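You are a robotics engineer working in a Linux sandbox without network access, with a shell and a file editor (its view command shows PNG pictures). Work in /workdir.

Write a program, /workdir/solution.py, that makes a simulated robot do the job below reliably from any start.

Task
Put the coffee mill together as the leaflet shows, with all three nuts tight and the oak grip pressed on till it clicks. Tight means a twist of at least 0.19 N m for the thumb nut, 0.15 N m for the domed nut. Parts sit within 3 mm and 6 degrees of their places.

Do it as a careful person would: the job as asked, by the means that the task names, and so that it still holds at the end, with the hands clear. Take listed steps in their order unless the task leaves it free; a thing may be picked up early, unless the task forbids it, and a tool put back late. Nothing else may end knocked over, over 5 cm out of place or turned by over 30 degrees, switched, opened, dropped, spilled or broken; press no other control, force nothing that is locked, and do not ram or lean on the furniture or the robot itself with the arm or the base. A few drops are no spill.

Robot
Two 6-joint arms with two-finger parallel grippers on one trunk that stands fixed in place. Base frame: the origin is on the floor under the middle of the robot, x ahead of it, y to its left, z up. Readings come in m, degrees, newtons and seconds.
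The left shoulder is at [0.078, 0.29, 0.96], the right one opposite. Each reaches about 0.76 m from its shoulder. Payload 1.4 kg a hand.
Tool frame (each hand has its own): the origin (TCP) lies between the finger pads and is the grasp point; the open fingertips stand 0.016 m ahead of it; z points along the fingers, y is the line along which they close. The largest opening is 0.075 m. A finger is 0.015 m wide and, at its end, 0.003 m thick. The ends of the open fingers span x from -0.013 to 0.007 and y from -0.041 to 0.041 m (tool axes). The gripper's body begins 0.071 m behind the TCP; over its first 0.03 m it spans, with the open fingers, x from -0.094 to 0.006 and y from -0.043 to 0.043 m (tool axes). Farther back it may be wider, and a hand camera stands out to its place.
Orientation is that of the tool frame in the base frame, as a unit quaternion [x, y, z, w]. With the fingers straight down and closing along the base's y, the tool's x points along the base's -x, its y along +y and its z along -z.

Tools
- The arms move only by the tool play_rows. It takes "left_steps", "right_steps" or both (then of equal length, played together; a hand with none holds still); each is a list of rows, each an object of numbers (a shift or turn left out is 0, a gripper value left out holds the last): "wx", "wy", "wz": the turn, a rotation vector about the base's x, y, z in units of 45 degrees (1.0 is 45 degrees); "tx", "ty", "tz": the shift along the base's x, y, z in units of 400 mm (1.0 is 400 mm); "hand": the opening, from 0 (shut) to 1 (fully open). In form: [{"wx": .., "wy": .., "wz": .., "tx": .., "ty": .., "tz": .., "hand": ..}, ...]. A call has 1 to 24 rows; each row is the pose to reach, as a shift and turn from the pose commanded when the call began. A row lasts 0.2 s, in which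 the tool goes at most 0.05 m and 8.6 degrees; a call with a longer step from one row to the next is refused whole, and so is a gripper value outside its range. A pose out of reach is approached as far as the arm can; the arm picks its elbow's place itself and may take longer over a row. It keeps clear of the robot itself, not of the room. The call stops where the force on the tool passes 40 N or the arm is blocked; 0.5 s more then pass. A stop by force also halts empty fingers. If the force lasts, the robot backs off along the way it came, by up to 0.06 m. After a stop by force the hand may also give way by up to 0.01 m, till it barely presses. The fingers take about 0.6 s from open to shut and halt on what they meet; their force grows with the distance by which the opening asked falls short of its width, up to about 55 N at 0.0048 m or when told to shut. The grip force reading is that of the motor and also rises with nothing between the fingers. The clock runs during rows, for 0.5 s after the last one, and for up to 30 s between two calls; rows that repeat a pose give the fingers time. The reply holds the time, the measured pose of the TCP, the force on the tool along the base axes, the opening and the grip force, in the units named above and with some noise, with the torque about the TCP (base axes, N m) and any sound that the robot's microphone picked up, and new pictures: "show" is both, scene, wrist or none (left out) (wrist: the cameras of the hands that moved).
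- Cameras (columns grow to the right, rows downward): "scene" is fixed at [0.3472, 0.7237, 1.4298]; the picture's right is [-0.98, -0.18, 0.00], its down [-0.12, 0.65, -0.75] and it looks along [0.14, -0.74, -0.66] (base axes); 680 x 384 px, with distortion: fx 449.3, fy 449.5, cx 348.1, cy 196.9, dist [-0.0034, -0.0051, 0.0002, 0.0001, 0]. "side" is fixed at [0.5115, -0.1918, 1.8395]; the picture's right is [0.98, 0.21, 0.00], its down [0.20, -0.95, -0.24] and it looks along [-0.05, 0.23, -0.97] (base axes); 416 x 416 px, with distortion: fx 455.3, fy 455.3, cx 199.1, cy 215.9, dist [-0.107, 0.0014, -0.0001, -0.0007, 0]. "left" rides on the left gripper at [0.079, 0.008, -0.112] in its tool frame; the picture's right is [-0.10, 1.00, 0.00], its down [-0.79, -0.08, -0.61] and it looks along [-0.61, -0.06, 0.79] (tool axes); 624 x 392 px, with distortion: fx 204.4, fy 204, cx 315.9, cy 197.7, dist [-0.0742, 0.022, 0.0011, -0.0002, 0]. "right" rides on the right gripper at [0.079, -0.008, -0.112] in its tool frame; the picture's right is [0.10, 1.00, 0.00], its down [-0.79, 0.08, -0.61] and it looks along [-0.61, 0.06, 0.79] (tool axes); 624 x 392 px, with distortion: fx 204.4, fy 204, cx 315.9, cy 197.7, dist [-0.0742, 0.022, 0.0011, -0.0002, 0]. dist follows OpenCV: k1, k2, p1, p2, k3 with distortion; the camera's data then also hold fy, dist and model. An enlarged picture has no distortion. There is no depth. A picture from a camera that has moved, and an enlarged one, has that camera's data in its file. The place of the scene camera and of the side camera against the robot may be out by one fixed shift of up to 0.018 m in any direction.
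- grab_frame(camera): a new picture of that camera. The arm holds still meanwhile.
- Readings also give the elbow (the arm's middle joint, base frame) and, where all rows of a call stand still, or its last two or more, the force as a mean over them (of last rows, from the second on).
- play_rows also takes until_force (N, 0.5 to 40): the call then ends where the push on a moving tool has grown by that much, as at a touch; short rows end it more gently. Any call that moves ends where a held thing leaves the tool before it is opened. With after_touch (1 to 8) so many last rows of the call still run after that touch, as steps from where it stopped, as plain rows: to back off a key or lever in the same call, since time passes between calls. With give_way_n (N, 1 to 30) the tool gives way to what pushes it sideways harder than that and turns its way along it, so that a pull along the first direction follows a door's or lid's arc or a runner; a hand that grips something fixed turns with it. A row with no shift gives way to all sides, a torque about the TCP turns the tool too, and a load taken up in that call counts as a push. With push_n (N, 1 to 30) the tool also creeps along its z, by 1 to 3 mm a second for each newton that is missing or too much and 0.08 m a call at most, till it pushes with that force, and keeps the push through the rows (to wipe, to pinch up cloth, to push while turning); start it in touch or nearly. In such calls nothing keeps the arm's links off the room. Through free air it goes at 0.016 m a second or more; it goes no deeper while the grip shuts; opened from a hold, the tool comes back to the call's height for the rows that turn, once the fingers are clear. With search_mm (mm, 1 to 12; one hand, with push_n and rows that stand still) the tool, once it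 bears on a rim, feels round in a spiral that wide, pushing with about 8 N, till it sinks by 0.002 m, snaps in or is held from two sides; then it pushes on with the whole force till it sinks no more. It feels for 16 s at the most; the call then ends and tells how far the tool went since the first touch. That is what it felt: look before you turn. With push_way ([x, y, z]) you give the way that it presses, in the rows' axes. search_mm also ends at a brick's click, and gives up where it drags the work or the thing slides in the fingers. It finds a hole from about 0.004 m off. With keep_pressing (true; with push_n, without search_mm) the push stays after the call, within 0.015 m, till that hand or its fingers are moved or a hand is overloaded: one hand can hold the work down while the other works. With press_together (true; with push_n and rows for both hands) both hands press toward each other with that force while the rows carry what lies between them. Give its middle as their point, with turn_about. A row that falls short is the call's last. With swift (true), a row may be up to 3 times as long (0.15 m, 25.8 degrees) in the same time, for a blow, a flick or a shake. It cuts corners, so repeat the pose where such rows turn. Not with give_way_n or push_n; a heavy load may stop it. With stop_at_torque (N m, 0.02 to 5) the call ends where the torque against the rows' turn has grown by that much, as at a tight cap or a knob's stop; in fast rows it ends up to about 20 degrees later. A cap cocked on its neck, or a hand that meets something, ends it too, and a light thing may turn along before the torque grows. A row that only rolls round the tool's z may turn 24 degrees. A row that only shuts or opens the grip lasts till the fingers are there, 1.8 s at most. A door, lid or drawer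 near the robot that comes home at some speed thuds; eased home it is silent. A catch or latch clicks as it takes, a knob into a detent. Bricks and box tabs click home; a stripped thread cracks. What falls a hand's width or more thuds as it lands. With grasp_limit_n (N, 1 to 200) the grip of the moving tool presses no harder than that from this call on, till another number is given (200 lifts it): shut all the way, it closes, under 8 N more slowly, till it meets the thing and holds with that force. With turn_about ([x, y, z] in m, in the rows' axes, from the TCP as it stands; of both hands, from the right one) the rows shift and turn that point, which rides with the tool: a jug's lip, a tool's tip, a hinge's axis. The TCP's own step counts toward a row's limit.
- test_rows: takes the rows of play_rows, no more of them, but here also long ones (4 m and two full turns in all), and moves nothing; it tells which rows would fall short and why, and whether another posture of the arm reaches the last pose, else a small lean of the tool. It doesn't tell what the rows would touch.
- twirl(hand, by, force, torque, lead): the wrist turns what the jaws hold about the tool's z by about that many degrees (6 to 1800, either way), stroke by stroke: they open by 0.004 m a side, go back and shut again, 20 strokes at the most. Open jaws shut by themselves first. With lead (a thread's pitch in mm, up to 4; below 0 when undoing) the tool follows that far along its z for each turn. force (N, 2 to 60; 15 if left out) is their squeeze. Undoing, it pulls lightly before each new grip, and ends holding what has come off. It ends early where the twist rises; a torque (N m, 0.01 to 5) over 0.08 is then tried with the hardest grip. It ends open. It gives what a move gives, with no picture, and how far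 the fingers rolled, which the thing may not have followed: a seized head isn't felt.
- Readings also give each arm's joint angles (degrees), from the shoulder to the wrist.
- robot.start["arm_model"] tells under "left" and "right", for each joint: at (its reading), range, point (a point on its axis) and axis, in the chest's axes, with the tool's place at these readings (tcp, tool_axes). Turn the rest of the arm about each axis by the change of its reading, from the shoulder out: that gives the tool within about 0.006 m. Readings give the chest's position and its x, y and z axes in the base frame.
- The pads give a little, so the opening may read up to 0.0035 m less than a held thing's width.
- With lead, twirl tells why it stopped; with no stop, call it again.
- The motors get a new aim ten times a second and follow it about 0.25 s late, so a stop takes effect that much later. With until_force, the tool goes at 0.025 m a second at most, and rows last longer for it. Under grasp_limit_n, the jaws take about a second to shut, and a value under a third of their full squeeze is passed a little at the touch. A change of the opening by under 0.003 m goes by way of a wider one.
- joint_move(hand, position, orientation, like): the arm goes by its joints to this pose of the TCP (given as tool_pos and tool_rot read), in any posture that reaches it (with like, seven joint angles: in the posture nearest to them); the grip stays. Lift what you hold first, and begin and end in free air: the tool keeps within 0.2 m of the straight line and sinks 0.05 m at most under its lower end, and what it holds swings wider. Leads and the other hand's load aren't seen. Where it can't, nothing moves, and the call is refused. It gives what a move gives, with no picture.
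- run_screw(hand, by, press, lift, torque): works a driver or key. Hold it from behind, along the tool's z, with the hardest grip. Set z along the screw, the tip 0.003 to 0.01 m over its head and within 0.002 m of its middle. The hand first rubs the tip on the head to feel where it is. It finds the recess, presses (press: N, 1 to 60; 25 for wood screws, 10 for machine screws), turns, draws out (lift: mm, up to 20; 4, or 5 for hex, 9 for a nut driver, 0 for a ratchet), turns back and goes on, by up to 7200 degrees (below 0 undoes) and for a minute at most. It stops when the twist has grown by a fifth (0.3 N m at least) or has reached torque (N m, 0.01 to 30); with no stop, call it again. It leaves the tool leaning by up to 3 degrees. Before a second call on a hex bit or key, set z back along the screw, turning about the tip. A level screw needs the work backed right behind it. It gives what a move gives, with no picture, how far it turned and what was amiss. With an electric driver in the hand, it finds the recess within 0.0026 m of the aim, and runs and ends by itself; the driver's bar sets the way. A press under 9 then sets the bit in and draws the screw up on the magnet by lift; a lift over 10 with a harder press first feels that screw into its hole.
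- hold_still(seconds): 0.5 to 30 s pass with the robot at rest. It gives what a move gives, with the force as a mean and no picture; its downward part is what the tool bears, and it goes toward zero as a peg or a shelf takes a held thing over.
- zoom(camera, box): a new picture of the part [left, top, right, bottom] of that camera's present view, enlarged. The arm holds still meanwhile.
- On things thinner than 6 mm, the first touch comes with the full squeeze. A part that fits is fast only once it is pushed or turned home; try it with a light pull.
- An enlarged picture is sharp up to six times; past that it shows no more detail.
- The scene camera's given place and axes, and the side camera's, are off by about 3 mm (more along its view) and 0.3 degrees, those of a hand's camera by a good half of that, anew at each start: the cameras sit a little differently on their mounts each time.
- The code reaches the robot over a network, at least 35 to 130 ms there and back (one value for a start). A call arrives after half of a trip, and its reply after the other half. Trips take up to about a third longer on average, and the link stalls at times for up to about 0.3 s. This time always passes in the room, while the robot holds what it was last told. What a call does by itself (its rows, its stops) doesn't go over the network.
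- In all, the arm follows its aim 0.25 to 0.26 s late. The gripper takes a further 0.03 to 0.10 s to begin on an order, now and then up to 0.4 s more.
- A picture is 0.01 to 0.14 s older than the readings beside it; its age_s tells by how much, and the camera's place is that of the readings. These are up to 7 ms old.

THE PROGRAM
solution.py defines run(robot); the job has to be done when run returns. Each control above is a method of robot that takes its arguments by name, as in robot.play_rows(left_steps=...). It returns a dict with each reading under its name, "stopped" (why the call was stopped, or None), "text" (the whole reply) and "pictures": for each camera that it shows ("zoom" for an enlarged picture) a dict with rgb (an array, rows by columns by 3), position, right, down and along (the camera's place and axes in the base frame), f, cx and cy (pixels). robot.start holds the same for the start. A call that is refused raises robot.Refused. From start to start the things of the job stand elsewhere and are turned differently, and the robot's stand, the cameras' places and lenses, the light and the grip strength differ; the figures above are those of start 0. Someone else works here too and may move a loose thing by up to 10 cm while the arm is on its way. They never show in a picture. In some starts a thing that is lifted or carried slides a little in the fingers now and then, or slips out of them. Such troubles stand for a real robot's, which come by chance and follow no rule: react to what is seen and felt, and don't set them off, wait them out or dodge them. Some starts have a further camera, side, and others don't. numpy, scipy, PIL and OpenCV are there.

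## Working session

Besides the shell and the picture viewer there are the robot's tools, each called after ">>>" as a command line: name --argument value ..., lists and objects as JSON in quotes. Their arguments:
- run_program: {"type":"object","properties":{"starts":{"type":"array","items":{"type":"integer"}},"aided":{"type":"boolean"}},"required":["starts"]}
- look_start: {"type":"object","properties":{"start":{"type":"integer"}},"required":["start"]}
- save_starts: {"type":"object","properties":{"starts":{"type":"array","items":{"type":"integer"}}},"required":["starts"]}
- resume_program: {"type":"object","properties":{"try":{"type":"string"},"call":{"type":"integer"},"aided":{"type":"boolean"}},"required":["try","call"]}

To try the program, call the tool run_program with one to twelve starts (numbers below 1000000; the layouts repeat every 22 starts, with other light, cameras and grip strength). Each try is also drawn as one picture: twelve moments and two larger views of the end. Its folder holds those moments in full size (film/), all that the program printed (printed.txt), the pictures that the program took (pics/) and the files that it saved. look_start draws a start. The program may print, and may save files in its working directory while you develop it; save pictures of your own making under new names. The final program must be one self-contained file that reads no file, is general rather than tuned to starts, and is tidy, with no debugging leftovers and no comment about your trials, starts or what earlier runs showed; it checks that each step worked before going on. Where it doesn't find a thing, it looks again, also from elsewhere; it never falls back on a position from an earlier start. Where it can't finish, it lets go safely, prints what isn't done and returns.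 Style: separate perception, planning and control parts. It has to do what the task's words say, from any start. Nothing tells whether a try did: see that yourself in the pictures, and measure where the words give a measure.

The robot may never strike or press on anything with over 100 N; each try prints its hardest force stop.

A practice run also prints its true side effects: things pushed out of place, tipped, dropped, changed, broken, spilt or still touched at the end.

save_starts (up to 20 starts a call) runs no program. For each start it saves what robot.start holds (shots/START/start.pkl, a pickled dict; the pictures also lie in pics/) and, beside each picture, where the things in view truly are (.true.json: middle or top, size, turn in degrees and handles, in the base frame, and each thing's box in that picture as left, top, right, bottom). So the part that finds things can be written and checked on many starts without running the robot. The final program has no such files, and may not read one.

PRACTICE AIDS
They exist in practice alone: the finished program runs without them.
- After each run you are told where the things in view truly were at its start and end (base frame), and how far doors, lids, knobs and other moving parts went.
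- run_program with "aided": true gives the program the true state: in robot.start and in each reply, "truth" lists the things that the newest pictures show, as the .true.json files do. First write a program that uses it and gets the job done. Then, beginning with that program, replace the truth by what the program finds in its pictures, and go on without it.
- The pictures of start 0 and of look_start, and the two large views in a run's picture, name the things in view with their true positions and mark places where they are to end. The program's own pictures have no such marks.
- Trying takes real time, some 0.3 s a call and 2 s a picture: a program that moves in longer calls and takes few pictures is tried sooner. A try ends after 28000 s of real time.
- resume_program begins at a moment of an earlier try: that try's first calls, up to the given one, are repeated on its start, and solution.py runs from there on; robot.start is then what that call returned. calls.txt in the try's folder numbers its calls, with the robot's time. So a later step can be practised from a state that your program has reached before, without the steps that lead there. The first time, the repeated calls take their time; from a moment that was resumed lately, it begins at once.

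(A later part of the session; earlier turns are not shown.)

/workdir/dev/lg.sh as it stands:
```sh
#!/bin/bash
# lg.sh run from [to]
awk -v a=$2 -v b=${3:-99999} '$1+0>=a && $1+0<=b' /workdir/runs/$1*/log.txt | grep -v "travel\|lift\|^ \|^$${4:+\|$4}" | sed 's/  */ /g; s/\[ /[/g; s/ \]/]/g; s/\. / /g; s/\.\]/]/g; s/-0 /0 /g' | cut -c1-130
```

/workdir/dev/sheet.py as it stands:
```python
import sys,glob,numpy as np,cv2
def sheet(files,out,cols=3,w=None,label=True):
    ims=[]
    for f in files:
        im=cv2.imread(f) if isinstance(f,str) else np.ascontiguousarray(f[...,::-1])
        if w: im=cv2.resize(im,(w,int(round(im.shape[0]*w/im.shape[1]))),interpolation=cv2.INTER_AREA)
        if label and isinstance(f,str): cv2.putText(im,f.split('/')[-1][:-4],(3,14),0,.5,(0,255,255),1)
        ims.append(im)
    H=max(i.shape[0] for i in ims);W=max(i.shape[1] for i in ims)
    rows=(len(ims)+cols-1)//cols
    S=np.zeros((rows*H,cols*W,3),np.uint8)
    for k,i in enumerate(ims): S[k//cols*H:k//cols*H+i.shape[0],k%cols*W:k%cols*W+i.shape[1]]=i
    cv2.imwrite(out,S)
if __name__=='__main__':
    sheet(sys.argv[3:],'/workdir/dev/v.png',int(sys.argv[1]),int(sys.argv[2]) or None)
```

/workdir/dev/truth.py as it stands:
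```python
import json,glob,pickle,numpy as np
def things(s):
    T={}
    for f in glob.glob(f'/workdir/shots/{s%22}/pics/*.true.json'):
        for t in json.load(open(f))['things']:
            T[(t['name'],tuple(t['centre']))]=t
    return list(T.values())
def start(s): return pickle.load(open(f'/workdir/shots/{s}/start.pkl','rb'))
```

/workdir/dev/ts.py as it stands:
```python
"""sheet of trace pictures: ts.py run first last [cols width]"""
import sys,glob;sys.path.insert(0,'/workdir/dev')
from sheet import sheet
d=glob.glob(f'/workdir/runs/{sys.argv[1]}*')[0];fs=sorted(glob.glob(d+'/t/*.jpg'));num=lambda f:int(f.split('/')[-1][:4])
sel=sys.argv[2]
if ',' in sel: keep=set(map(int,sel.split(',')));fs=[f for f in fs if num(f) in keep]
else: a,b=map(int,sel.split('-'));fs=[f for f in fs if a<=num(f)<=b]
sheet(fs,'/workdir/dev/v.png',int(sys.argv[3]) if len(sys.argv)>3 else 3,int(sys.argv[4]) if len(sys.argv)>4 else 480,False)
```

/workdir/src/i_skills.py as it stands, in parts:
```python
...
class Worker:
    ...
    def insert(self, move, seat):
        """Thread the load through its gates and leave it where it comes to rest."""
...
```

```bash
cd /workdir; for n in 23 26 29 31 32 33; do echo "== $n"; grep -E "ledge|entered|  in \[|pushed|SEATED drawer|MOVE drawer" runs/036_start$n/log.txt | sed 's/  */ /g; s/\[ /[/g; s/ \]/]/g' | cut -c1-130 | tail -n +$([ $n = 23 ] && echo 13 || echo 1); done; for r in 032 033 031 030 029 028 027 026 025; do grep -hE "ledge|entered|  in \[|pushed" runs/${r}_start20/log.txt; done | sed 's/  */ /g' | head -12; python dev/ts.py 036_start23 176,180,185,224,266,344 3 520
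```

```text
== 23
266 MOVE drawer 1.42 left [0.43 0.16 0.76] lean 19.79
304 MOVE drawer 0.95 left [0.44 0.23 0.74] lean 0.00
323 ledge [1.23 -70.43 12.27]: t422 short [-0.2 -0.7 -1.2 -0.1 0.1 -0.1] F [0. -1. 1.] open 14.5 
324 entered [-0.06 -63.75 12.71]: t424 short [-8.2 0.9 -4.7 -0.1 1.7 0.2] F [2. -1. -0.] open 14.5 
331 ledge [-1.27 -70.18 13.01]: t430 short [-0.7 0.7 -1.6 -0. -0. 0.] F [-0. -0. -1.] open 14.5 
332 entered [-2.71 -56.54 12.82]: t432 short [-2.8 1.4 -2. 0.2 0.3 -0.2] F [1. -0. -1.] open 14.5 
333 in [-1.94 -105.18 14.53]: t435 short [-2.7 1.6 -1.1 0.2 0.7 -0.] F [1. -0. -1.] open 14.5 
337 SEATED drawer [-0.04 -3.76 -0.88 -1.16 0.03 0.05]
341 pushed: t445 short [-15.5 2.4 -5.5 0.1 3.2 0.2] F [3. -0. 1.] open 0.0 
344 SEATED drawer [-0.7 -5.37 -0.8 -0.4 -1.15 -0.21]
== 26
143 MOVE drawer 1.45 left [0.31 0.29 0.74] lean 10.69
160 ledge [2.38 -67.73 13.84]: t218 short [-1. 0.8 -1.6 0.3 0.4 0.2] F [-1. 0. 1.] open 14.6 
161 entered [0.4 -64.81 10.91]: t220 short [10.1 -0.7 -3.2 -0.3 -1.9 0.3] F [-6. 0. 5.] open 14.6 
166 ledge [0.12 -68.36 14.65]: t225 short [-0.7 0. -2.9 0.2 0.2 -0.1] F [-1. 1. 3.] open 14.6 
167 entered [-0.65 -62.07 12.43]: t226 short [7.7 -0.6 -3.9 -0.7 -1.4 0.3] F [-5. 1. 5.] open 14.6 
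172 ledge [-0.8 -69.25 14.01]: t231 short [-0.1 -0.3 -2.5 0.1 0.1 -0.1] F [-2. 0. 2.] open 14.6 
173 entered [-1.78 -56.54 12.55]: t233 short [2.6 -0.1 -2.3 -0.4 -0.6 -0.4] F [-3. -0. 3.] open 14.6 
174 in [-0.81 -102.38 13.52]: t236 short [0.3 -0.7 -0.1 -0.1 -0.1 -0.4] F [-3. 1. 1.] open 14.6 
178 SEATED drawer [-0.27 -2.12 0.08 -0.26 0.43 -0.04]
182 pushed: t246 short [13.3 -2.6 0.1 -0.5 -2.8 -0.6] F [-4. -0. 2.] open 0.0 
185 SEATED drawer [-0.11 -0.03 -0.27 0.54 0.19 0.18]
== 29
126 MOVE drawer 0.89 right [0.28 0.01 0.74] lean 0.09
142 ledge [-0.68 -69.43 13.26]: t175 short [-0.5 -0.5 -1.6 -0.1 0.1 -0.] F [-0. 1. -0.] open 14.5 
143 entered [-0.2 -53.41 13.27]: t177 short [-0.4 -0.1 -1.4 -0.3 0.2 0.1] F [-0. 0. -1.] open 14.5 
144 in [0.33 -102.79 13.78]: t180 short [0.7 0.5 -0.4 -0.2 -0.1 0.] F [-1. 0. -2.] open 14.5 
148 SEATED drawer [0.11 -1.02 -0.34 -0.26 -0.35 -0.05]
152 pushed: t190 short [16.8 2.7 2. 0.1 -3.7 0.5] F [-4. 0. 2.] open 0.0 
155 SEATED drawer [0.22 -2.39 -0.93 0.49 -0.94 0.5]
159 pushed: t198 short [14.3 0.9 -0.1 0.4 -3.2 0.4] F [-4. 1. 3.] open 0.0 
162 SEATED drawer [0.09 -0.16 -1.08 -0.34 -1.08 1.01]
== 31
398 MOVE drawer 0.84 left [0.36 0.51 0.74] lean 0.55
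415 ledge [-0.23 -68.09 12.94]: t515 short [-1. 0.8 -1.5 -0.1 0.2 0.] F [0. -0. 0.] open 14.4 
416 entered [-1.1 -51.88 12.48]: t517 short [-1.8 0.4 -0.8 0. 0.2 0.] F [-2. -0. -1.] open 14.4 
417 in [0. -102.17 13.71]: t520 short [0. 0.1 -0.3 -0.3 -0.1 -0.1] F [-2. 1. -2.] open 14.4 
421 SEATED drawer [-0.58 -0.91 -0.6 -1.23 -0.06 0.49]
425 pushed: t530 short [10.2 -8.6 -0.4 -1.5 -2.4 0.3] F [-3. 3. 2.] open 0.0 
== 32
157 MOVE drawer 0.84 left [0.38 0.51 0.74] lean 0.82
174 ledge [0.4 -70.86 12.1]: t232 short [0.7 -0.5 -0.8 0.1 -0.3 -0.] F [-0. -1. 1.] open 14.3 
175 entered [-0.99 -53.96 12.25]: t234 short [-1.1 -0.9 -0.8 0.2 -0.1 0.2] F [-1. 0. -1.] open 14.3 
176 in [-1.89 -103.64 12.96]: t236 short [-0.6 -2.4 0.5 -0.1 -0.1 0.4] F [-1. 1. -1.] open 14.3 
180 SEATED drawer [-1.27 -1.44 -0.91 -0.02 -0.11 -0.42]
184 pushed: t246 short [10.2 -8.5 0.3 -2.1 -1.9 -0.2] F [-1. 3. 1.] open 0.0 
== 33
200 MOVE drawer 0.95 left [0.44 0.3 0.74] lean 0.44
218 ledge [-3.2 -69.64 13.95]: t314 short [-2.1 0.2 -2.4 0.1 0.4 0.] F [0. 0. -1.] open 14.4 
219 entered [-1.2 -55.37 12.35]: t316 short [-1.1 -1.6 -1. -0. 0. 0.3] F [-0. 0. -2.] open 14.4 
220 in [-1.77 -102.49 14.38]: t319 short [-1.6 -0.1 -1. -0.4 0.2 0.2] F [-2. -0. -1.] open 14.4 
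224 SEATED drawer [-1.15 -0.58 -0.54 -0.65 -0.09 -0.29]
228 pushed: t329 short [0.8 -10.8 -2.2 -2.5 -0.1 0.2] F [-0. 3. 3.] open 0.0 
231 SEATED drawer [-0.19 0.25 -0.25 -0.5 -0.16 -0.08]grep: runs/027_start20/log.txt: No such file or directory
```

View /workdir/dev/v.png

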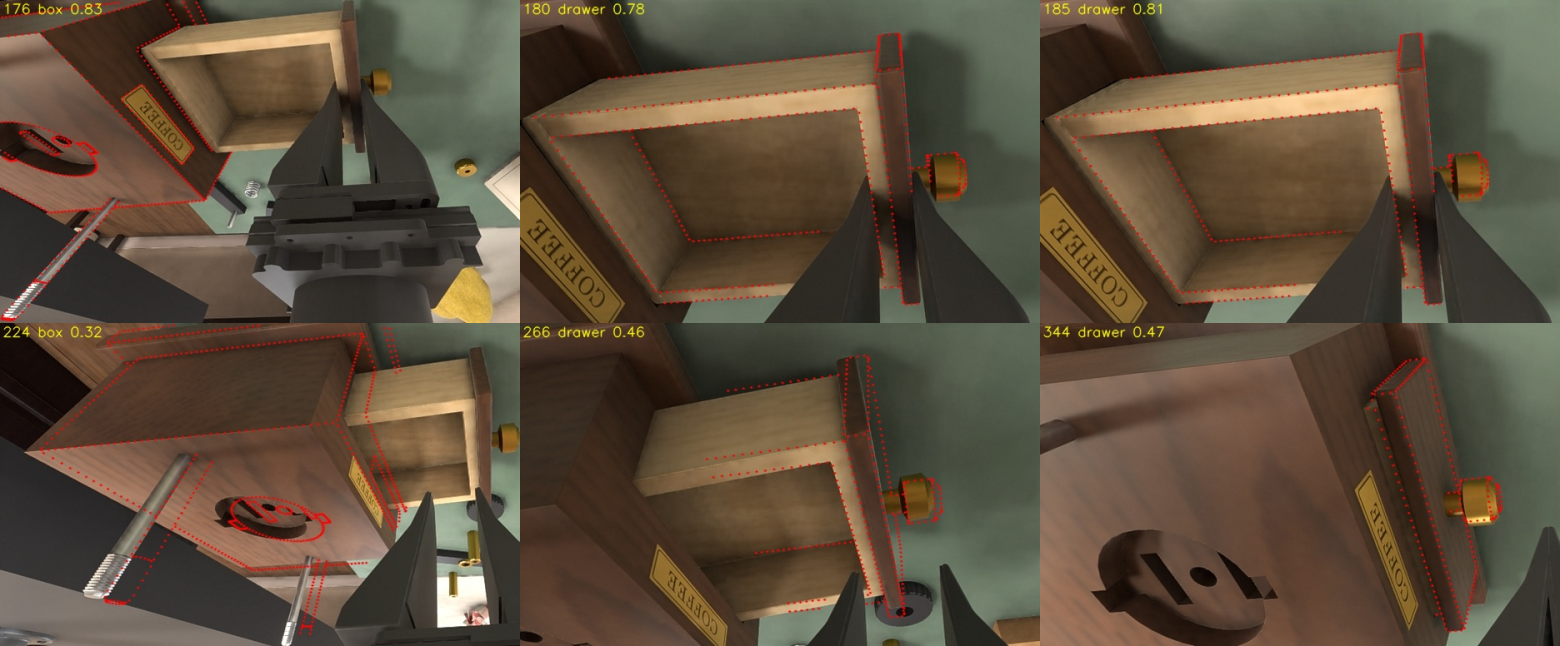

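```bash
cd /workdir; cat > dev/tm.py <<'E'
"""sheet of trace pictures from several runs: tm.py cols width 036_start31:428,421 ..."""
import sys,glob;sys.path.insert(0,'/workdir/dev')
from sheet import sheet
fs=[]
for a in sys.argv[3:]:
    r,sel=a.split(':');d=glob.glob(f'/workdir/runs/{r}')[0]
    for n in sel.split(','):
        last=n.endswith('l');g=sorted(glob.glob(f'{d}/t/{int(n.rstrip("l")):04d}_*.jpg'),key=__import__('os').path.getmtime);fs+=g[-1:] if last else g
sheet(fs,'/workdir/dev/v.png',int(sys.argv[1]),int(sys.argv[2]),False)
E
dev/lg.sh 036_start31 417 428;dev/lg.sh 036_start32 176 187; python dev/tm.py 3 520 036_start31:427,428 036_start32:186,187 036_start29:155,162 036_start26:185 036_start33:231 036_start23:343
```

```text
417 in [0 -102.17 13.71]: t520 short [0 0.1 -0.3 -0.3 -0.1 -0.1] F [-2 1 -2] open 14.4 
420 see box q0.72 n580 d [0.5 0.9 -0.6 0 0 0.1]
421 see drawer q0.64 n204 d [0.1 0.9 -0.9 0.7 0.7 0.4]
421 SEATED drawer [-0.58 -0.91 -0.6 -1.23 -0.06 0.49]
423 see box q0.68 n757 d [0.3 0.9 0.4 0 -0.1 0.1]
425 pushed: t530 short [10.2 -8.6 -0.4 -1.5 -2.4 0.3] F [-3 3 2] open 0.0 
427 see box q0.63 n727 d [-0.6 0 0 0 0.1 -0.1]
428 see drawer q0.34 n109 d [-0.1 -0.6 -1.2 -0.8 0.4 1.2]
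428 TROUBLE the drawer is not where it was 
428 CHECKPOINT 428 done 2 cpu 156 wall 1058
176 in [-1.89 -103.64 12.96]: t236 short [-0.6 -2.4 0.5 -0.1 -0.1 0.4] F [-1 1 -1] open 14.3 
179 see box q0.73 n587 d [1 2.6 -1.2 0.2 0.1 0.3]
180 see drawer q0.68 n187 d [-0.4 -0.5 -0.5 -0.1 0 0]
180 SEATED drawer [-1.27 -1.44 -0.91 -0.02 -0.11 -0.42]
182 see box q0.70 n746 d [-0.1 -0.2 0.4 0 0 -0.1]
184 pushed: t246 short [10.2 -8.5 0.3 -2.1 -1.9 -0.2] F [-1 3 1] open 0.0 
186 see box q0.65 n708 d [-0.5 0 0.1 0 0.1 0.1]
187 see drawer q0.38 n119 d [-0.4 -0.1 -0.6 -0.1 0.8 0.7]
187 TROUBLE the drawer is not where it was 
187 CHECKPOINT 187 done 2 cpu 111 wall 683
```

View /workdir/dev/v.png

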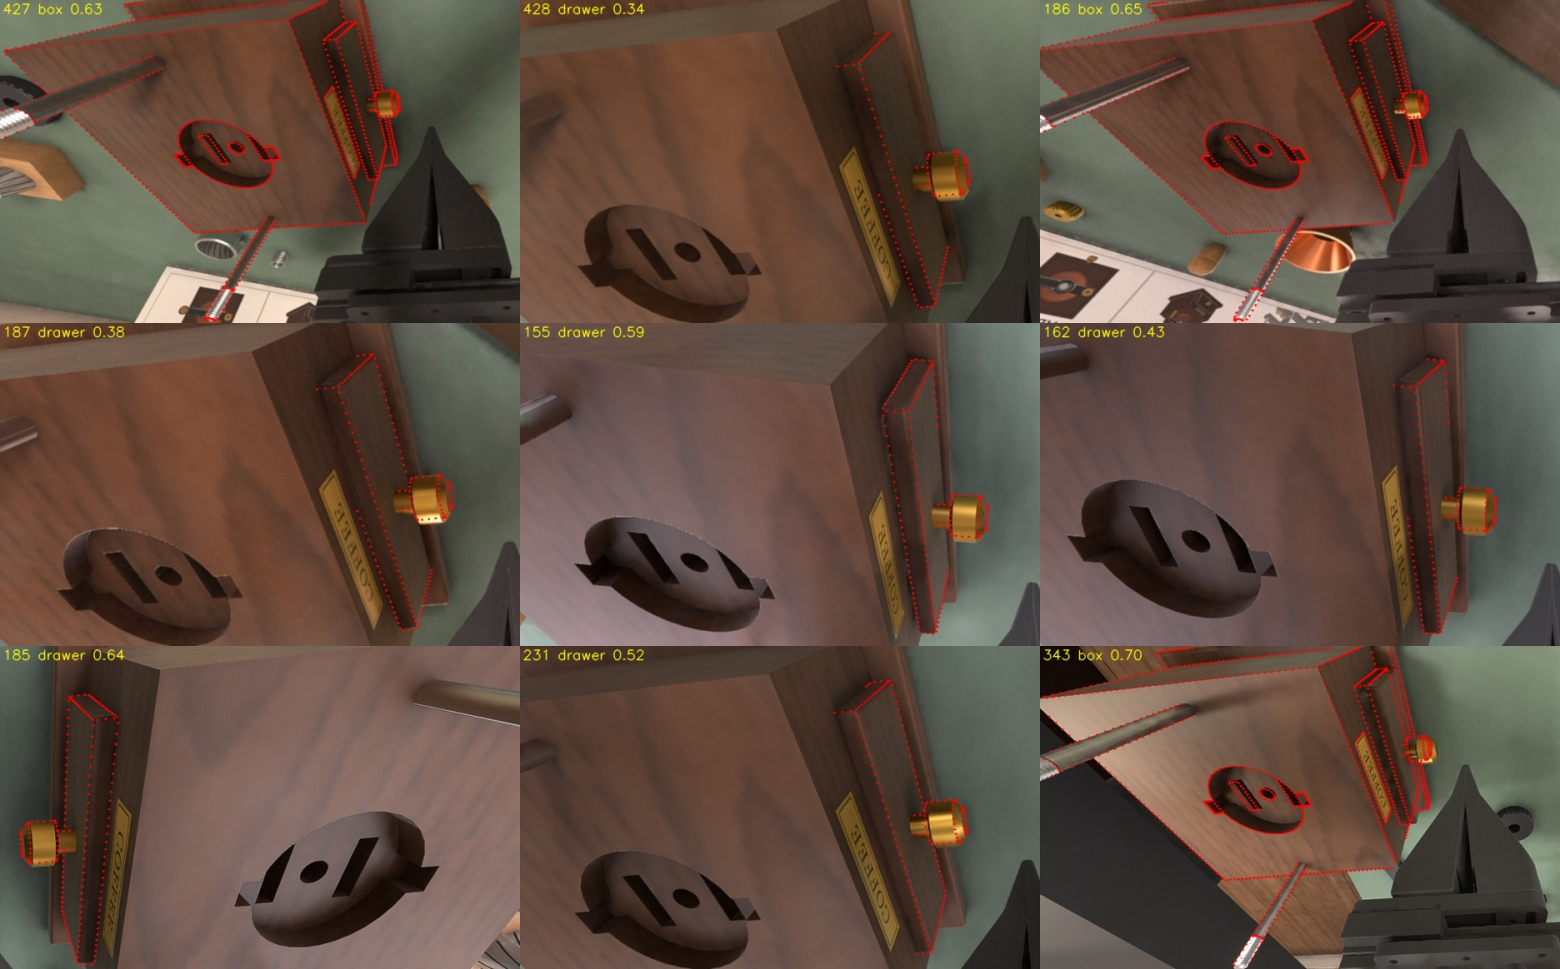

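```bash
cd /workdir; dev/lg.sh 036_start26 84 135; echo ...; dev/lg.sh 036_start26 590 660; echo ...; dev/lg.sh 036_start26 800 840
```

```text
84 level [7 2 2 6 7 4 6 4 6 7 6 0 0 6 6 6 8 6 8 5] [14 9 9 14 16 13 7 13 7] 1.72
84 FOUND 17 min merit 0.53 BAD []
84 CHECKPOINT 84 done 1 cpu 82 wall 442
84 work place 3.38 left [0.42 0.15 0.74] -89.60 from [0.45 0.15 0.74] -89.60
84 SHIFT thumb nut 7.91 left rake [0.76 0.06 0.74] [0.76 0.08 0.74] lean 62.00 tilt 0.00
86 see thumb nut q0.84 n64 d [-1.6 0.1 0.2 -0.1 0.1 -0]
86 colour 0.63
88 see thumb nut q0.78 n61 d [0.7 3.3 -0.1 0 0.1 -0]
88 colour 0.81
92 pressed: t110 short [-2.2 -1.9 -6.7 0.1 0.6 -0.3] F [-3 1 2] open 0.0 
93 raked: t112 short [-1.1 10.3 -8.2 1 1 1.2] F [1 -2 -0] open 0.0 
95 see thumb nut q0.80 n63 d [-2.5 -13 1.1 0.1 -0.1 -0]
95 colour 0.57
95 SHIFT thumb nut 8.24 left rake [0.76 0.06 0.74] [0.75 0.14 0.74] lean 58.00 tilt 0.00
97 see thumb nut q0.79 n71 d [-0.4 -1.8 0.9 -0.3 0.2 -0]
97 colour 1.52
99 see thumb nut q0.80 n70 d [-0.3 0 -0.5 0 0.1 -0]
99 colour 1.33
101 pressed: t121 short [-2.9 0.2 -6.7 0.2 0.7 -0.2] F [-3 0 0] open 0.0 
102 raked: t125 short [-0.6 11.1 -9.4 1.7 1.2 1.8] F [1 -1 -0] open 0.0 
104 see thumb nut q0.21 n64 d [-4.3 8.7 5 0 -0.1 0]
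104 colour 4.38
104 TROUBLE the thumb nut is not where it was 
104 CHECKPOINT 104 done 1 cpu 96 wall 529
120 SEARCH ['thumb nut'] [0.75 0.13 0.75] 4 [('thumb nut', array([0.76, 0.09, 0.74]), np.float64(0.83), 0)]
120 work place 3.38 left [0.42 0.15 0.74] -89.60 from [0.45 0.15 0.74] -89.60
120 SHIFT thumb nut 7.42 left rake [0.76 0.09 0.74] [0.71 0.14 0.74] lean 54.00 tilt 0.00
122 see thumb nut q0.80 n72 d [-2.2 -1.1 0.1 0.1 0 -0]
122 colour 0.78
124 see thumb nut q0.74 n53 d [-0.7 0.5 2.3 0.1 0.1 0]
124 colour 1.27
128 pressed: t165 short [-2 0.4 -5.6 0.2 0.9 -0] F [-1 1 1] open 0.0 
129 raked: t169 short [-5.4 3.1 -6.1 0.5 1.9 0.3] F [2 -1 -1] open 0.0 
131 see thumb nut q0.85 n69 d [2.9 -4.2 -0.1 0 -0.3 -0.3]
131 colour 1.41
134 see box q0.79 n660 d [-0.7 0.1 0.4 -0.1 -0.1 -0.1]
...
590 twist 0.35 lag -2.75 turned 25.50
593 see box q0.87 n722 d [0.4 -0.1 -0.2 0 -0.1 -0.2]
593 see thumb nut q0.86 n73 d [0 0 0 0 0 -0]
593 TIGHT 141.65
594 CHECKPOINT 594 done 10 cpu 144 wall 1457
594 MOVE thumb nut 1.06 right [0.66 -0.04 0.74] lean 40.02
597 see thumb nut q0.88 n65 d [2.4 -1.5 0.3 -0.3 0 -0]
597 colour 0.82
599 see thumb nut q0.86 n64 d [0.4 1.9 0.1 0.1 -0.2 0]
599 colour 1.02
601 off [-0.15 0.29 0.86]
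602 grip: t819 short [-0.9 0.5 -1.8 0 -0.2 0.2] F [2 0 2] open 23.0 
604 see thumb nut q0.86 n59 d [1.9 1.9 -0.8 0.1 -0.4 0]
606 see box q0.31 n893 d [4.8 -0.7 -0.1 0 0.2 -0.3]
606 TROUBLE the box is not where it was 
606 CHECKPOINT 606 done 10 cpu 145 wall 1477
608 see thumb nut q0.65 n59 d [-0.2 -0.3 0.1 -0.1 0 -0]
610 down: t830 short [0.5 -0.6 -1.2 -0.1 0.1 -0.1] F [0 -1 3] open 23.0 
613 see thumb nut q0.69 n65 d [2 -1.3 0.2 -0.4 0.1 0]
613 colour 1.76
629 SEARCH ['box'] [0.41 0.15 0.74] 4 [('box', array([0.41, 0.15, 0.82]), np.float64(0.46), 0)]
651 SEARCH ['box'] [0.41 0.15 0.74] 9 [('box', array([0.41, 0.15, 0.82]), np.float64(0.48), 0)]
651 MOVE thumb nut 0.97 left [0.39 0.05 0.74] lean 0.00
654 see thumb nut q0.83 n29 d [-0.5 3.8 0.6 -0.6 -0.1 0]
654 colour 0.58
656 see thumb nut q0.00 n0 d [0 0 0 0 0 0]
656 colour 2.50
656 TROUBLE the thumb nut is not where it was 
656 CHECKPOINT 656 done 10 cpu 153 wall 1558
...
802 see box q0.76 n964 d [-0.3 0.3 -0.2 0.1 0.1 -0]
802 see thumb nut q0.89 n76 d [0 0 -0.2 0 0 0]
802 TIGHT 142.47
803 CHECKPOINT 803 done 11 cpu 161 wall 1928
803 MOVE spring 1.68 left [0.33 -0.06 0.74] lean 9.98
805 see spring q0.68 n39 d [0.2 -1.2 -3.5 0 0.3 0.1]
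805 colour 0.52
807 see spring q0.64 n41 d [0.4 -0.1 -0.1 0.1 0.3 -0]
807 colour 0.47
808 off [-1.05 -0.15 -0.21]
809 grip: t1134 short [0.5 0.4 -0.3 0 0.1 0.1] F [-1 0 -0] open 18.4 
811 see spring q0.72 n36 d [0.1 0.8 0.4 5.3 2.6 -0]
813 see box q0.74 n1046 d [1.2 -0.6 -0.9 -0.7 0.1 -0.1]
814 see spring q0.74 n34 d [0.4 -0.1 0.2 -2.3 -4.2 -0]
816 see box q0.76 n745 d [1.3 -1.3 -0.1 0.1 -0.2 -0.2]
816 see both q0.60 n42 d [-2.8 1.8 3.7 -1.5 -0.1 -0.1]
816 SLID [2.06 -0.96 -4.96 0.36 -0.32 0.04]
816 TROUBLE the spring has slid in the fingers 
816 CHECKPOINT 816 done 11 cpu 163 wall 1950
819 see spring q0.70 n34 d [3 0.6 -3.3 1.1 -4.3 0]
821 down: t1155 short [-1.3 -0.5 -1 0 -0.1 -0.1] F [0 0 -0] open 17.3 
824 see spring q0.73 n40 d [0.2 -1.5 -1.3 -0.1 0.1 0]
824 colour 0.29
824 MOVE spring 1.68 left [0.4 0.39 0.74] lean 10.19
826 see spring q0.77 n40 d [-0.5 1.1 -2.3 0 0.3 0]
826 colour 0.51
828 see spring q0.73 n41 d [0.4 -0.5 0.2 0 0.2 0]
828 colour 0.37
831 off [1.07 1.54 0.38]
832 grip: t1166 short [0.4 0 -0.6 0.1 -0.2 -0.1] F [0 0 -0] open 17.6 
834 see spring q0.73 n34 d [1.8 -0.4 -0.9 1.1 -0.3 -0.1]
836 see box q0.74 n1105 d [-0.6 -1.3 -0.2 -0.1 0 -0.3]
837 see spring q0.76 n35 d [-0.7 0.3 0.4 1.5 2.8 -0.1]
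839 see box q0.75 n746 d [1.4 -0.7 0.2 0.1 -0.2 0.1]
839 see both q0.62 n45 d [-2.3 1.8 4.2 -1.7 -1.1 0.1]
839 SLID [2.76 -0.89 -3.05 -0.16 -0.96 -0.01]
839 TROUBLE the spring has slid in the fingers 
839 CHECKPOINT 839 done 11 cpu 165 wall 1986
```

```bash
cd /workdir; dev/lg.sh 036_start29 815 1150 'see box\|see domed\|miss\|colour' | head -120; grep CHECKPOINT runs/036_start29/log.txt | awk '{printf "%s/%s/%s ", $1,$5,$9}'
```

```text
815 grip: t1173 short [0.8 0.1 2.5 0 0 0] F [-2 1 -0] open 24.1 
822 see both q0.54 n86 d [-1.4 -0.3 0.6 0.6 0.8 -0]
824 see both q0.53 n86 d [-1.2 -0.2 0.5 0.5 -0.4 -0]
824 SLID [2.26 -0.55 -4.53 -1.12 0.41 -0.3]
824 TROUBLE the domed nut has slid in the fingers 
824 CHECKPOINT 824 done 15 cpu 170 wall 2062
829 down: t1198 short [-0.6 -2.1 -1.3 -0.4 0.1 -0.5] F [-1 -1 -1] open 24.1 
832 colour 0.87
832 MOVE domed nut 0.21 right [0.32 -0.04 0.74] lean 9.90
834 colour 0.78
836 colour 0.98
839 off [-1.68 0.8 -0.43]
840 grip: t1210 short [0.9 0.7 0.8 0.1 -0.1 -0] F [1 0 1] open 24.1 
847 see both q0.51 n83 d [-0.8 -0.1 0.4 0.6 -0.5 -0]
849 see both q0.62 n83 d [-0.7 -0.5 0.9 -0.9 0.4 0]
856 gate -4.7 at [0.04 -1.72]: t1230 short [1.8 -0.2 -3.3 0 -0.1 -0.1] F [1 0 2] open 24.1 
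857 home 0.6: t1231 short [1.3 0.4 -3.6 0 -0.1 -0] F [1 -1 4] open 24.1 
862 see both q0.60 n131 d [-0.9 0 0.5 1.4 0.1 0.1]
862 SEATED domed nut [-1.18 -2.21 5.36 2.37 2.52 0.02]
862 CHECKPOINT 862 done 15 cpu 174 wall 2129
862 HOVER right [118.96 48.96]
866 see crank q0.84 n124 d [-1.1 1.2 -1.2 0.2 -0.9 1.4]
866 BRACE 0.14 [0.42 -0.09 0.93] [-0.05 -0.97 -0.24] [-0.86 0.17 -0.49] [118.96 48.96]
872 braced: t1258 short [0 0 0 0 0 0] F [-1 0 -1] open 0.0 
876 wound 201.4 twist 0.05: t1263 short [-1.6 -0.5 1.5 0.1 -0.1 -0] F [-1 0 -0] open 24.4 
882 wound 202.3 twist -0.01: t1273 short [-0.2 2.1 -2.1 0.5 0 -0.2] F [-2 -1 0] open 24.4 
888 wound 202.2 twist 0.02: t1282 short [-0.3 1.2 2.1 0.7 -0.2 -0.3] F [-2 0 0] open 24.4 
894 wound 201.6 twist 0.0: t1290 short [0.4 2.4 0.2 0.7 -0.1 -0.3] F [-2 0 -0] open 24.4 
900 wound 201.3 twist 0.06: t1299 short [0.6 2.1 0.8 0.9 -0.3 -0.1] F [-1 -1 -0] open 24.1 
906 wound 201.0 twist 0.01: t1308 short [0.6 2.6 2.4 1 -0.6 0] F [1 0 0] open 24.1 
912 wound 200.7 twist -0.01: t1317 short [0.1 2.5 0 0.7 -0.1 -0] F [0 1 1] open 23.5 
918 wound 200.4 twist 0.07: t1326 short [0.3 2.3 0.6 0.8 -0.2 -0.2] F [-2 -1 -1] open 23.5 
924 wound 200.1 twist 0.01: t1335 short [0.1 2.1 0.3 0.7 -0.2 -0.5] F [-1 0 1] open 23.5 
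930 wound 200.0 twist 0.01: t1344 short [0.1 2.1 -0.1 0.9 -0.6 0] F [-1 -1 -0] open 23.8 
936 wound 199.7 twist 0.02: t1352 short [1.1 3.1 1.5 0.8 -0.6 -0.2] F [-2 -1 0] open 23.8 
942 wound 199.5 twist 0.04: t1361 short [-0.2 2 0.9 0.7 -0.3 -0.4] F [-2 0 -0] open 24.1 
948 wound 199.4 twist 0.02: t1370 short [0.2 2.4 1.8 0.9 -0.8 -0.1] F [1 1 0] open 24.1 
954 wound 199.2 twist -0.01: t1378 short [0 1.7 1 0.5 -0.2 -0.2] F [0 0 0] open 24.4 
960 wound 198.9 twist 0.04: t1388 short [0.5 2.4 0.7 0.7 -0.3 0.2] F [-1 -1 0] open 24.4 
966 wound 198.7 twist 0.04: t1397 short [0.4 2.7 0.3 0.9 -0.3 -0.2] F [-1 0 -0] open 24.6 
972 wound 198.4 twist 0.03: t1406 short [-0.3 2.4 1.7 0.8 -0.6 -0.3] F [-2 -1 -0] open 24.4 
978 wound 198.3 twist 0.03: t1415 short [-0.1 2.2 0.1 0.8 -0.5 0.2] F [-1 0 1] open 24.4 
984 wound 198.0 twist 0.04: t1424 short [-0.1 1.9 0 1.3 -0.5 -0.5] F [1 0 2] open 24.1 
990 wound 197.9 twist 0.05: t1433 short [-0.4 1.6 0 0.8 -0.1 -0.2] F [-2 -1 1] open 23.8 
996 wound 197.8 twist 0.04: t1442 short [0.6 2.5 2.1 1.3 -0.5 -0.3] F [-2 -1 -1] open 23.5 
1002 wound 197.6 twist 0.01: t1451 short [-0.2 1.9 0.4 0.7 -0.2 -0.3] F [-2 -2 -0] open 23.5 
1008 wound 197.4 twist 0.05: t1460 short [0 1.9 -0.4 1 0.1 -0.2] F [-1 0 1] open 23.8 
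1014 wound 197.3 twist 0.05: t1470 short [0.2 1.5 1 0.8 -0.3 -0.3] F [-2 -1 -0] open 23.8 
1020 wound 196.6 twist 0.07: t1479 short [0.7 2.7 0.6 0.8 0.2 -0.2] F [-2 1 -0] open 24.1 
1026 wound 196.5 twist 0.03: t1488 short [-0.2 2.5 1.7 0.8 -0.5 -0.3] F [0 0 -0] open 24.1 
1032 wound 196.1 twist 0.03: t1497 short [-0.4 2.6 0.2 0.6 -0.1 -0.3] F [-2 0 0] open 24.4 
1038 wound 195.8 twist 0.01: t1506 short [-0.8 1.5 0.4 0.7 -0.4 -0.6] F [0 0 -0] open 24.4 
1044 wound 195.6 twist 0.06: t1515 short [0 2.7 -0.1 1.1 -0.7 0] F [-1 0 0] open 24.4 
1050 wound 195.6 twist 0.04: t1524 short [-0.4 1.9 -0.3 0.9 -0.6 -0.2] F [-1 -1 -0] open 24.4 
1056 wound 195.3 twist 0.03: t1533 short [-0.1 2.5 0.1 0.9 0 -0.3] F [-2 -1 -0] open 24.1 
1062 wound 195.2 twist 0.0: t1543 short [-0.6 1.6 0.7 0.9 -0.1 -0.2] F [-1 0 0] open 23.5 
1068 STOP: t1553 short [-0.3 1.5 -0.1 0.9 -0.5 -8.7] F [1 1 3] open 23.5 stopped in row 7 (right hand): the torque grew by the amo
1068 wound 195.2 twist 0.02: t1553 short [0 0 0 0 0 0] F [1 1 3] open 23.5 stopped in row 7 (right hand): the torque grew by the a
1074 twist 0.07 lag -0.53 turned 3.00
1075 twist 0.08 lag -1.32 turned 6.00
1076 twist 0.09 lag -0.92 turned 9.00
1077 twist 0.07 lag -1.01 turned 12.00
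1078 twist 0.10 lag -1.15 turned 15.00
1079 twist 0.09 lag -1.16 turned 18.00
1080 twist 0.15 lag -1.31 turned 21.00
1081 twist 0.10 lag -1.50 turned 24.00
1082 twist 0.13 lag -1.24 turned 27.00
1083 twist 0.14 lag -1.62 turned 30.00
1084 twist 0.16 lag -1.51 turned 33.00
1085 twist 0.10 lag -1.41 turned 36.00
1086 twist 0.16 lag -1.51 turned 39.00
1087 twist 0.17 lag -1.73 turned 42.00
1088 twist 0.16 lag -1.92 turned 45.00
1089 twist 0.17 lag -1.69 turned 48.00
1090 twist 0.19 lag -2.14 turned 51.00
1091 twist 0.21 lag -2.15 turned 52.50
1092 twist 0.22 lag -2.14 turned 54.00
1093 twist 0.18 lag -2.16 turned 55.50
1094 twist 0.17 lag -2.12 turned 58.50
1095 twist 0.25 lag -2.43 turned 61.50
1096 twist 0.32 lag -2.74 turned 63.00
1097 twist 0.22 lag -2.15 turned 64.50
1098 twist 0.22 lag -2.44 turned 66.00
1099 twist 0.24 lag -2.14 turned 67.50
1100 twist 0.23 lag -2.43 turned 69.00
1101 twist 0.25 lag -2.19 turned 70.50
1107 STOP: t1606 short [-0.4 0.4 -0.3 0.3 -0.3 -49.9] F [0 1 2] open 23.8 stopped in row 3 (right hand): the torque grew by the am
1107 wound 195.2 twist 0.0: t1606 short [0 0 0 0 0 0] F [0 1 2] open 23.8 stopped in row 3 (right hand): the torque grew by the am
1113 twist 0.09 lag -1.33 turned 3.00
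1114 twist 0.17 lag -1.86 turned 6.00
1115 twist 0.24 lag -2.05 turned 9.00
1116 twist 0.24 lag -1.93 turned 10.50
1117 twist 0.22 lag -2.21 turned 12.00
1118 twist 0.19 lag -1.96 turned 13.50
1119 twist 0.21 lag -1.82 turned 15.00
1120 twist 0.26 lag -1.93 turned 16.50
1121 twist 0.22 lag -2.05 turned 18.00
1122 twist 0.20 lag -2.13 turned 19.50
1123 twist 0.23 lag -2.12 turned 21.00
1124 twist 0.27 lag -2.19 turned 22.50
1125 twist 0.23 lag -2.29 turned 24.00
1126 twist 0.39 lag -2.52 turned 25.50
1127 twist 0.45 lag -3.38 turned 27.00
1130 TIGHT 195.11
1133 see crank q0.82 n50 d [-1 0.8 -1.1 -0.4 -0.3 -3.9]
1133 CHECKPOINT 1133 done 16 cpu 192 wall 2951
1133 HOVER right [118.96 -81.04]
1137 see crank q0.85 n45 d [-1.3 0.8 -0.9 -0.1 -0.4 -0.7]
1137 crank at -176.75
1146 see crank q0.79 n36 d [-0.2 0.4 -1.1 0.1 -0.3 1.2]
1146 crank at -2.82
1148 STOP: t1674 short [2.5 0 2 -0.2 -0.1 144.3] F [-2 0 -2] open 35.7 
1150 WALL
84/1/417 126/2/597 155/2/647 162/3/658 186/4/701 213/5/749 240/6/803 268/7/853 301/8/908 341/9/999 366/9/1044 473/10/1347 497/10/1389 624/11/1696 637/11/1720 660/11/1763 678/11/1795 721/12/1870 749/13/1925 776/14/1973 808/15/2032 824/15/2062 862/15/2129 1133/16/2951 
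```

```bash
cd /workdir; wc -l src/*.py dev/*.py; ls runs | tail -20; cat dev/rig.py
```

```text
   194 src/a_base.py
   189 src/b_shapes.py
   230 src/c_parts.py
   227 src/d_vision.py
   212 src/e_calib.py
   320 src/f_detect.py
   510 src/g_plan.py
   163 src/h_arm.py
   548 src/i_skills.py
   248 src/j_job.py
    17 dev/abs.py
    25 dev/build.py
    19 dev/c1.py
     8 dev/cache.py
     8 dev/cal1.py
    21 dev/cal2.py
    22 dev/cal3.py
    14 dev/cal4.py
    27 dev/d0.py
    25 dev/dbg.py
    11 dev/dg.py
    97 dev/dims.py
    19 dev/draw.py
    42 dev/dry.py
    15 dev/e0.py
    25 dev/e1.py
    10 dev/e2.py
     4 dev/ed.py
    45 dev/ex.py
    22 dev/exb.py
    22 dev/fing.py
    18 dev/fr.py
    15 dev/fr2.py
    22 dev/k0.py
   122 dev/lab.py
    22 dev/lay.py
     6 dev/lay2.py
    13 dev/lay3.py
     8 dev/lay4.py
    26 dev/leaf.py
    32 dev/load.py
    14 dev/m1.py
    20 dev/m10.py
    18 dev/m11.py
    28 dev/m12.py
    38 dev/m13.py
    16 dev/m14.py
     6 dev/m15.py
    20 dev/m16.py
    13 dev/m17.py
    30 dev/m18.py
    38 dev/m19.py
    15 dev/m2.py
    20 dev/m20.py
    10 dev/m21.py
    10 dev/m22.py
    15 dev/m23.py
    12 dev/m24.py
    11 dev/m25.py
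    15 dev/m26.py
   185 dev/m27.py
    93 dev/m28.py
     6 dev/m29.py
    25 dev/m3.py
    36 dev/m30.py
   345 dev/m31.py
   603 dev/m32.py
    18 dev/m4.py
    11 dev/m5.py
     4 dev/m6.py
    11 dev/m7.py
     3 dev/m8.py
     8 dev/m9.py
    15 dev/mk.py
    22 dev/p1.py
    11 dev/p2.py
    30 dev/pfit.py
     7 dev/plot.py
     5 dev/r1.py
    71 dev/rig.py
    73 dev/sfm.py
    15 dev/sheet.py
    23 dev/survey.py
     9 dev/tm.py
     8 dev/truth.py
     8 dev/ts.py
  5617 total
034_start4
034_start9
035_start11
035_start14
035_start15
035_start16
035_start17
035_start21
035_start5
035_start6
035_start7
035_start8
036_start23
036_start26
036_start27
036_start29
036_start31
036_start32
036_start33
036_start34
"""runs the job with debug hooks, checkpoints and (optionally) truth for the first detection"""
import sys;sys.path[:0]=['/workdir/dev','/workdir/src']
import dbg,builtins,os,pickle,time,traceback
from j_job import *
import truth
from load import true_bodies
class Counted:
    def __init__(s,robot,n=0): s.r=robot;s.n=n;s.start=robot.start;s.Refused=robot.Refused;dbg.S.robot=s
    def __getattr__(s,k):
        f=getattr(s.r,k)
        def call(**kw):
            if time.time()-T0>LIMIT[1]: log('WALL');raise KeyboardInterrupt
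            s.n+=1;r=f(**kw)
            if k=='play_rows':
                with open('plays.pkl','ab') as o: pickle.dump((s.n,kw,{a:b for a,b in r.items() if a!='pictures'}),o)
            return r
        return call
REG={k:v for k,v in globals().items() if isinstance(v,(Shape,Kind))};REG.update({f'F{k}':v for k,v in FINGERS.items()});REG.update({'shape '+k.name:k.shape for k in KINDS})
REG.update({f'seat{i}':s for i,s in enumerate(SEATS)})
REG['chest']=CHEST.shape;Shape.limbs=();Shape.wires=np.zeros((0,7))
IDS={id(v):k for k,v in REG.items()}
class P(pickle.Pickler):
    def persistent_id(s,o):
        return 'robot' if isinstance(o,Counted) else IDS.get(id(o))
def checkpoint(job):
    n=dbg.S.robot.n
    with open(f'state_{n}.pkl','wb') as f: P(f).dump(job)
    done=18-len(job.steps);log('CHECKPOINT',n,'done',done,'cpu %.0f wall %.0f'%(time.process_time(),time.time()-T0))
    SAME.append(done)
    if done>=STOP[0] or SAME.count(done)>LIMIT[0]: raise KeyboardInterrupt
STOP=[99];SAME=[];LIMIT=[5,50*60];T0=time.time()
builtins.checkpoint=checkpoint
def unpickle(path,robot=None):
    class U(pickle.Unpickler):
        def persistent_load(s,k): return robot if k=='robot' else REG[k]
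    return U(open(path,'rb')).load()
def restore(robot,folder,n): return unpickle(f'/workdir/runs/{folder}/state_{n}.pkl',Counted(robot,n))
def keep_survey(shots):
    raw=[(c.arm.side,q,[(v.rgb,v.f,v.centre) for v in vs]) for c,q,vs in shots]
    pickle.dump(dict(start=dbg.S.robot.start,raw=raw),open('survey.pkl','wb'))
def true_things(shots):
    keep_survey(shots)
    B=true_bodies(truth.things(int(os.getcwd().split('start')[-1])))
    s=[b for b in B if b.kind is SPINDLE][0]
    return B+[Thing(RACK,upright([*s.pose.p[:2],TABLE],s.pose.yaw)@Pose([.05,0,0]))]
def compare(things):
    B=true_bodies(truth.things(int(os.getcwd().split('start')[-1])));bad=[]
    for b in B:
        t=min([t for t in things if t.kind is b.kind],key=lambda t:norm(t.centre-b.centre),default=None)
        if t is None or norm(t.centre-b.centre)>.01 or (b.kind.turns<3 and abs(wrap(t.pose.yaw-b.pose.yaw,2*np.pi/b.kind.turns))>.1): bad.append((b.kind.name,t and t.centre,b.centre))
    log('FOUND',len(things),'min merit',min(t.merit for t in things),'BAD',bad)
builtins.compare=compare
def keep_views(views,kinds,known,grid):
    with open(f'search_{dbg.S.robot.n}.pkl','wb') as f: P(f).dump(([(cv2.imencode('.jpg',v.rgb,[1,97])[1],v.f,v.centre,v.pose,v.riders) for v in views],kinds,known,grid))
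builtins.keep_views=keep_views
builtins.true_things=true_things;builtins.keep_survey=keep_survey
def go(robot,resume=None,stop=99,then=None):
    job=restore(robot,*resume) if resume else Job(Counted(robot));STOP[0]=stop
    try:
        (then or Job.run)(job)
    except KeyboardInterrupt: pass
    except Exception:
        t=traceback.format_exc();log(t);print(t.strip().split("\n")[-1])
def replay(run,n):
    """(view, fit) of a traced look"""
    import glob
    d=glob.glob(f'/workdir/runs/{run}*')[0];out=[]
    for f in sorted(glob.glob(f'{d}/t/{n:04d}_*.pkl'),key=os.path.getmtime):
        png,f_,c,pose,riders,fit=unpickle(f);rgb=cv2.imdecode(png,1)
        out.append((View(rgb,f_,c,pose,riders),fit))
    return out
```

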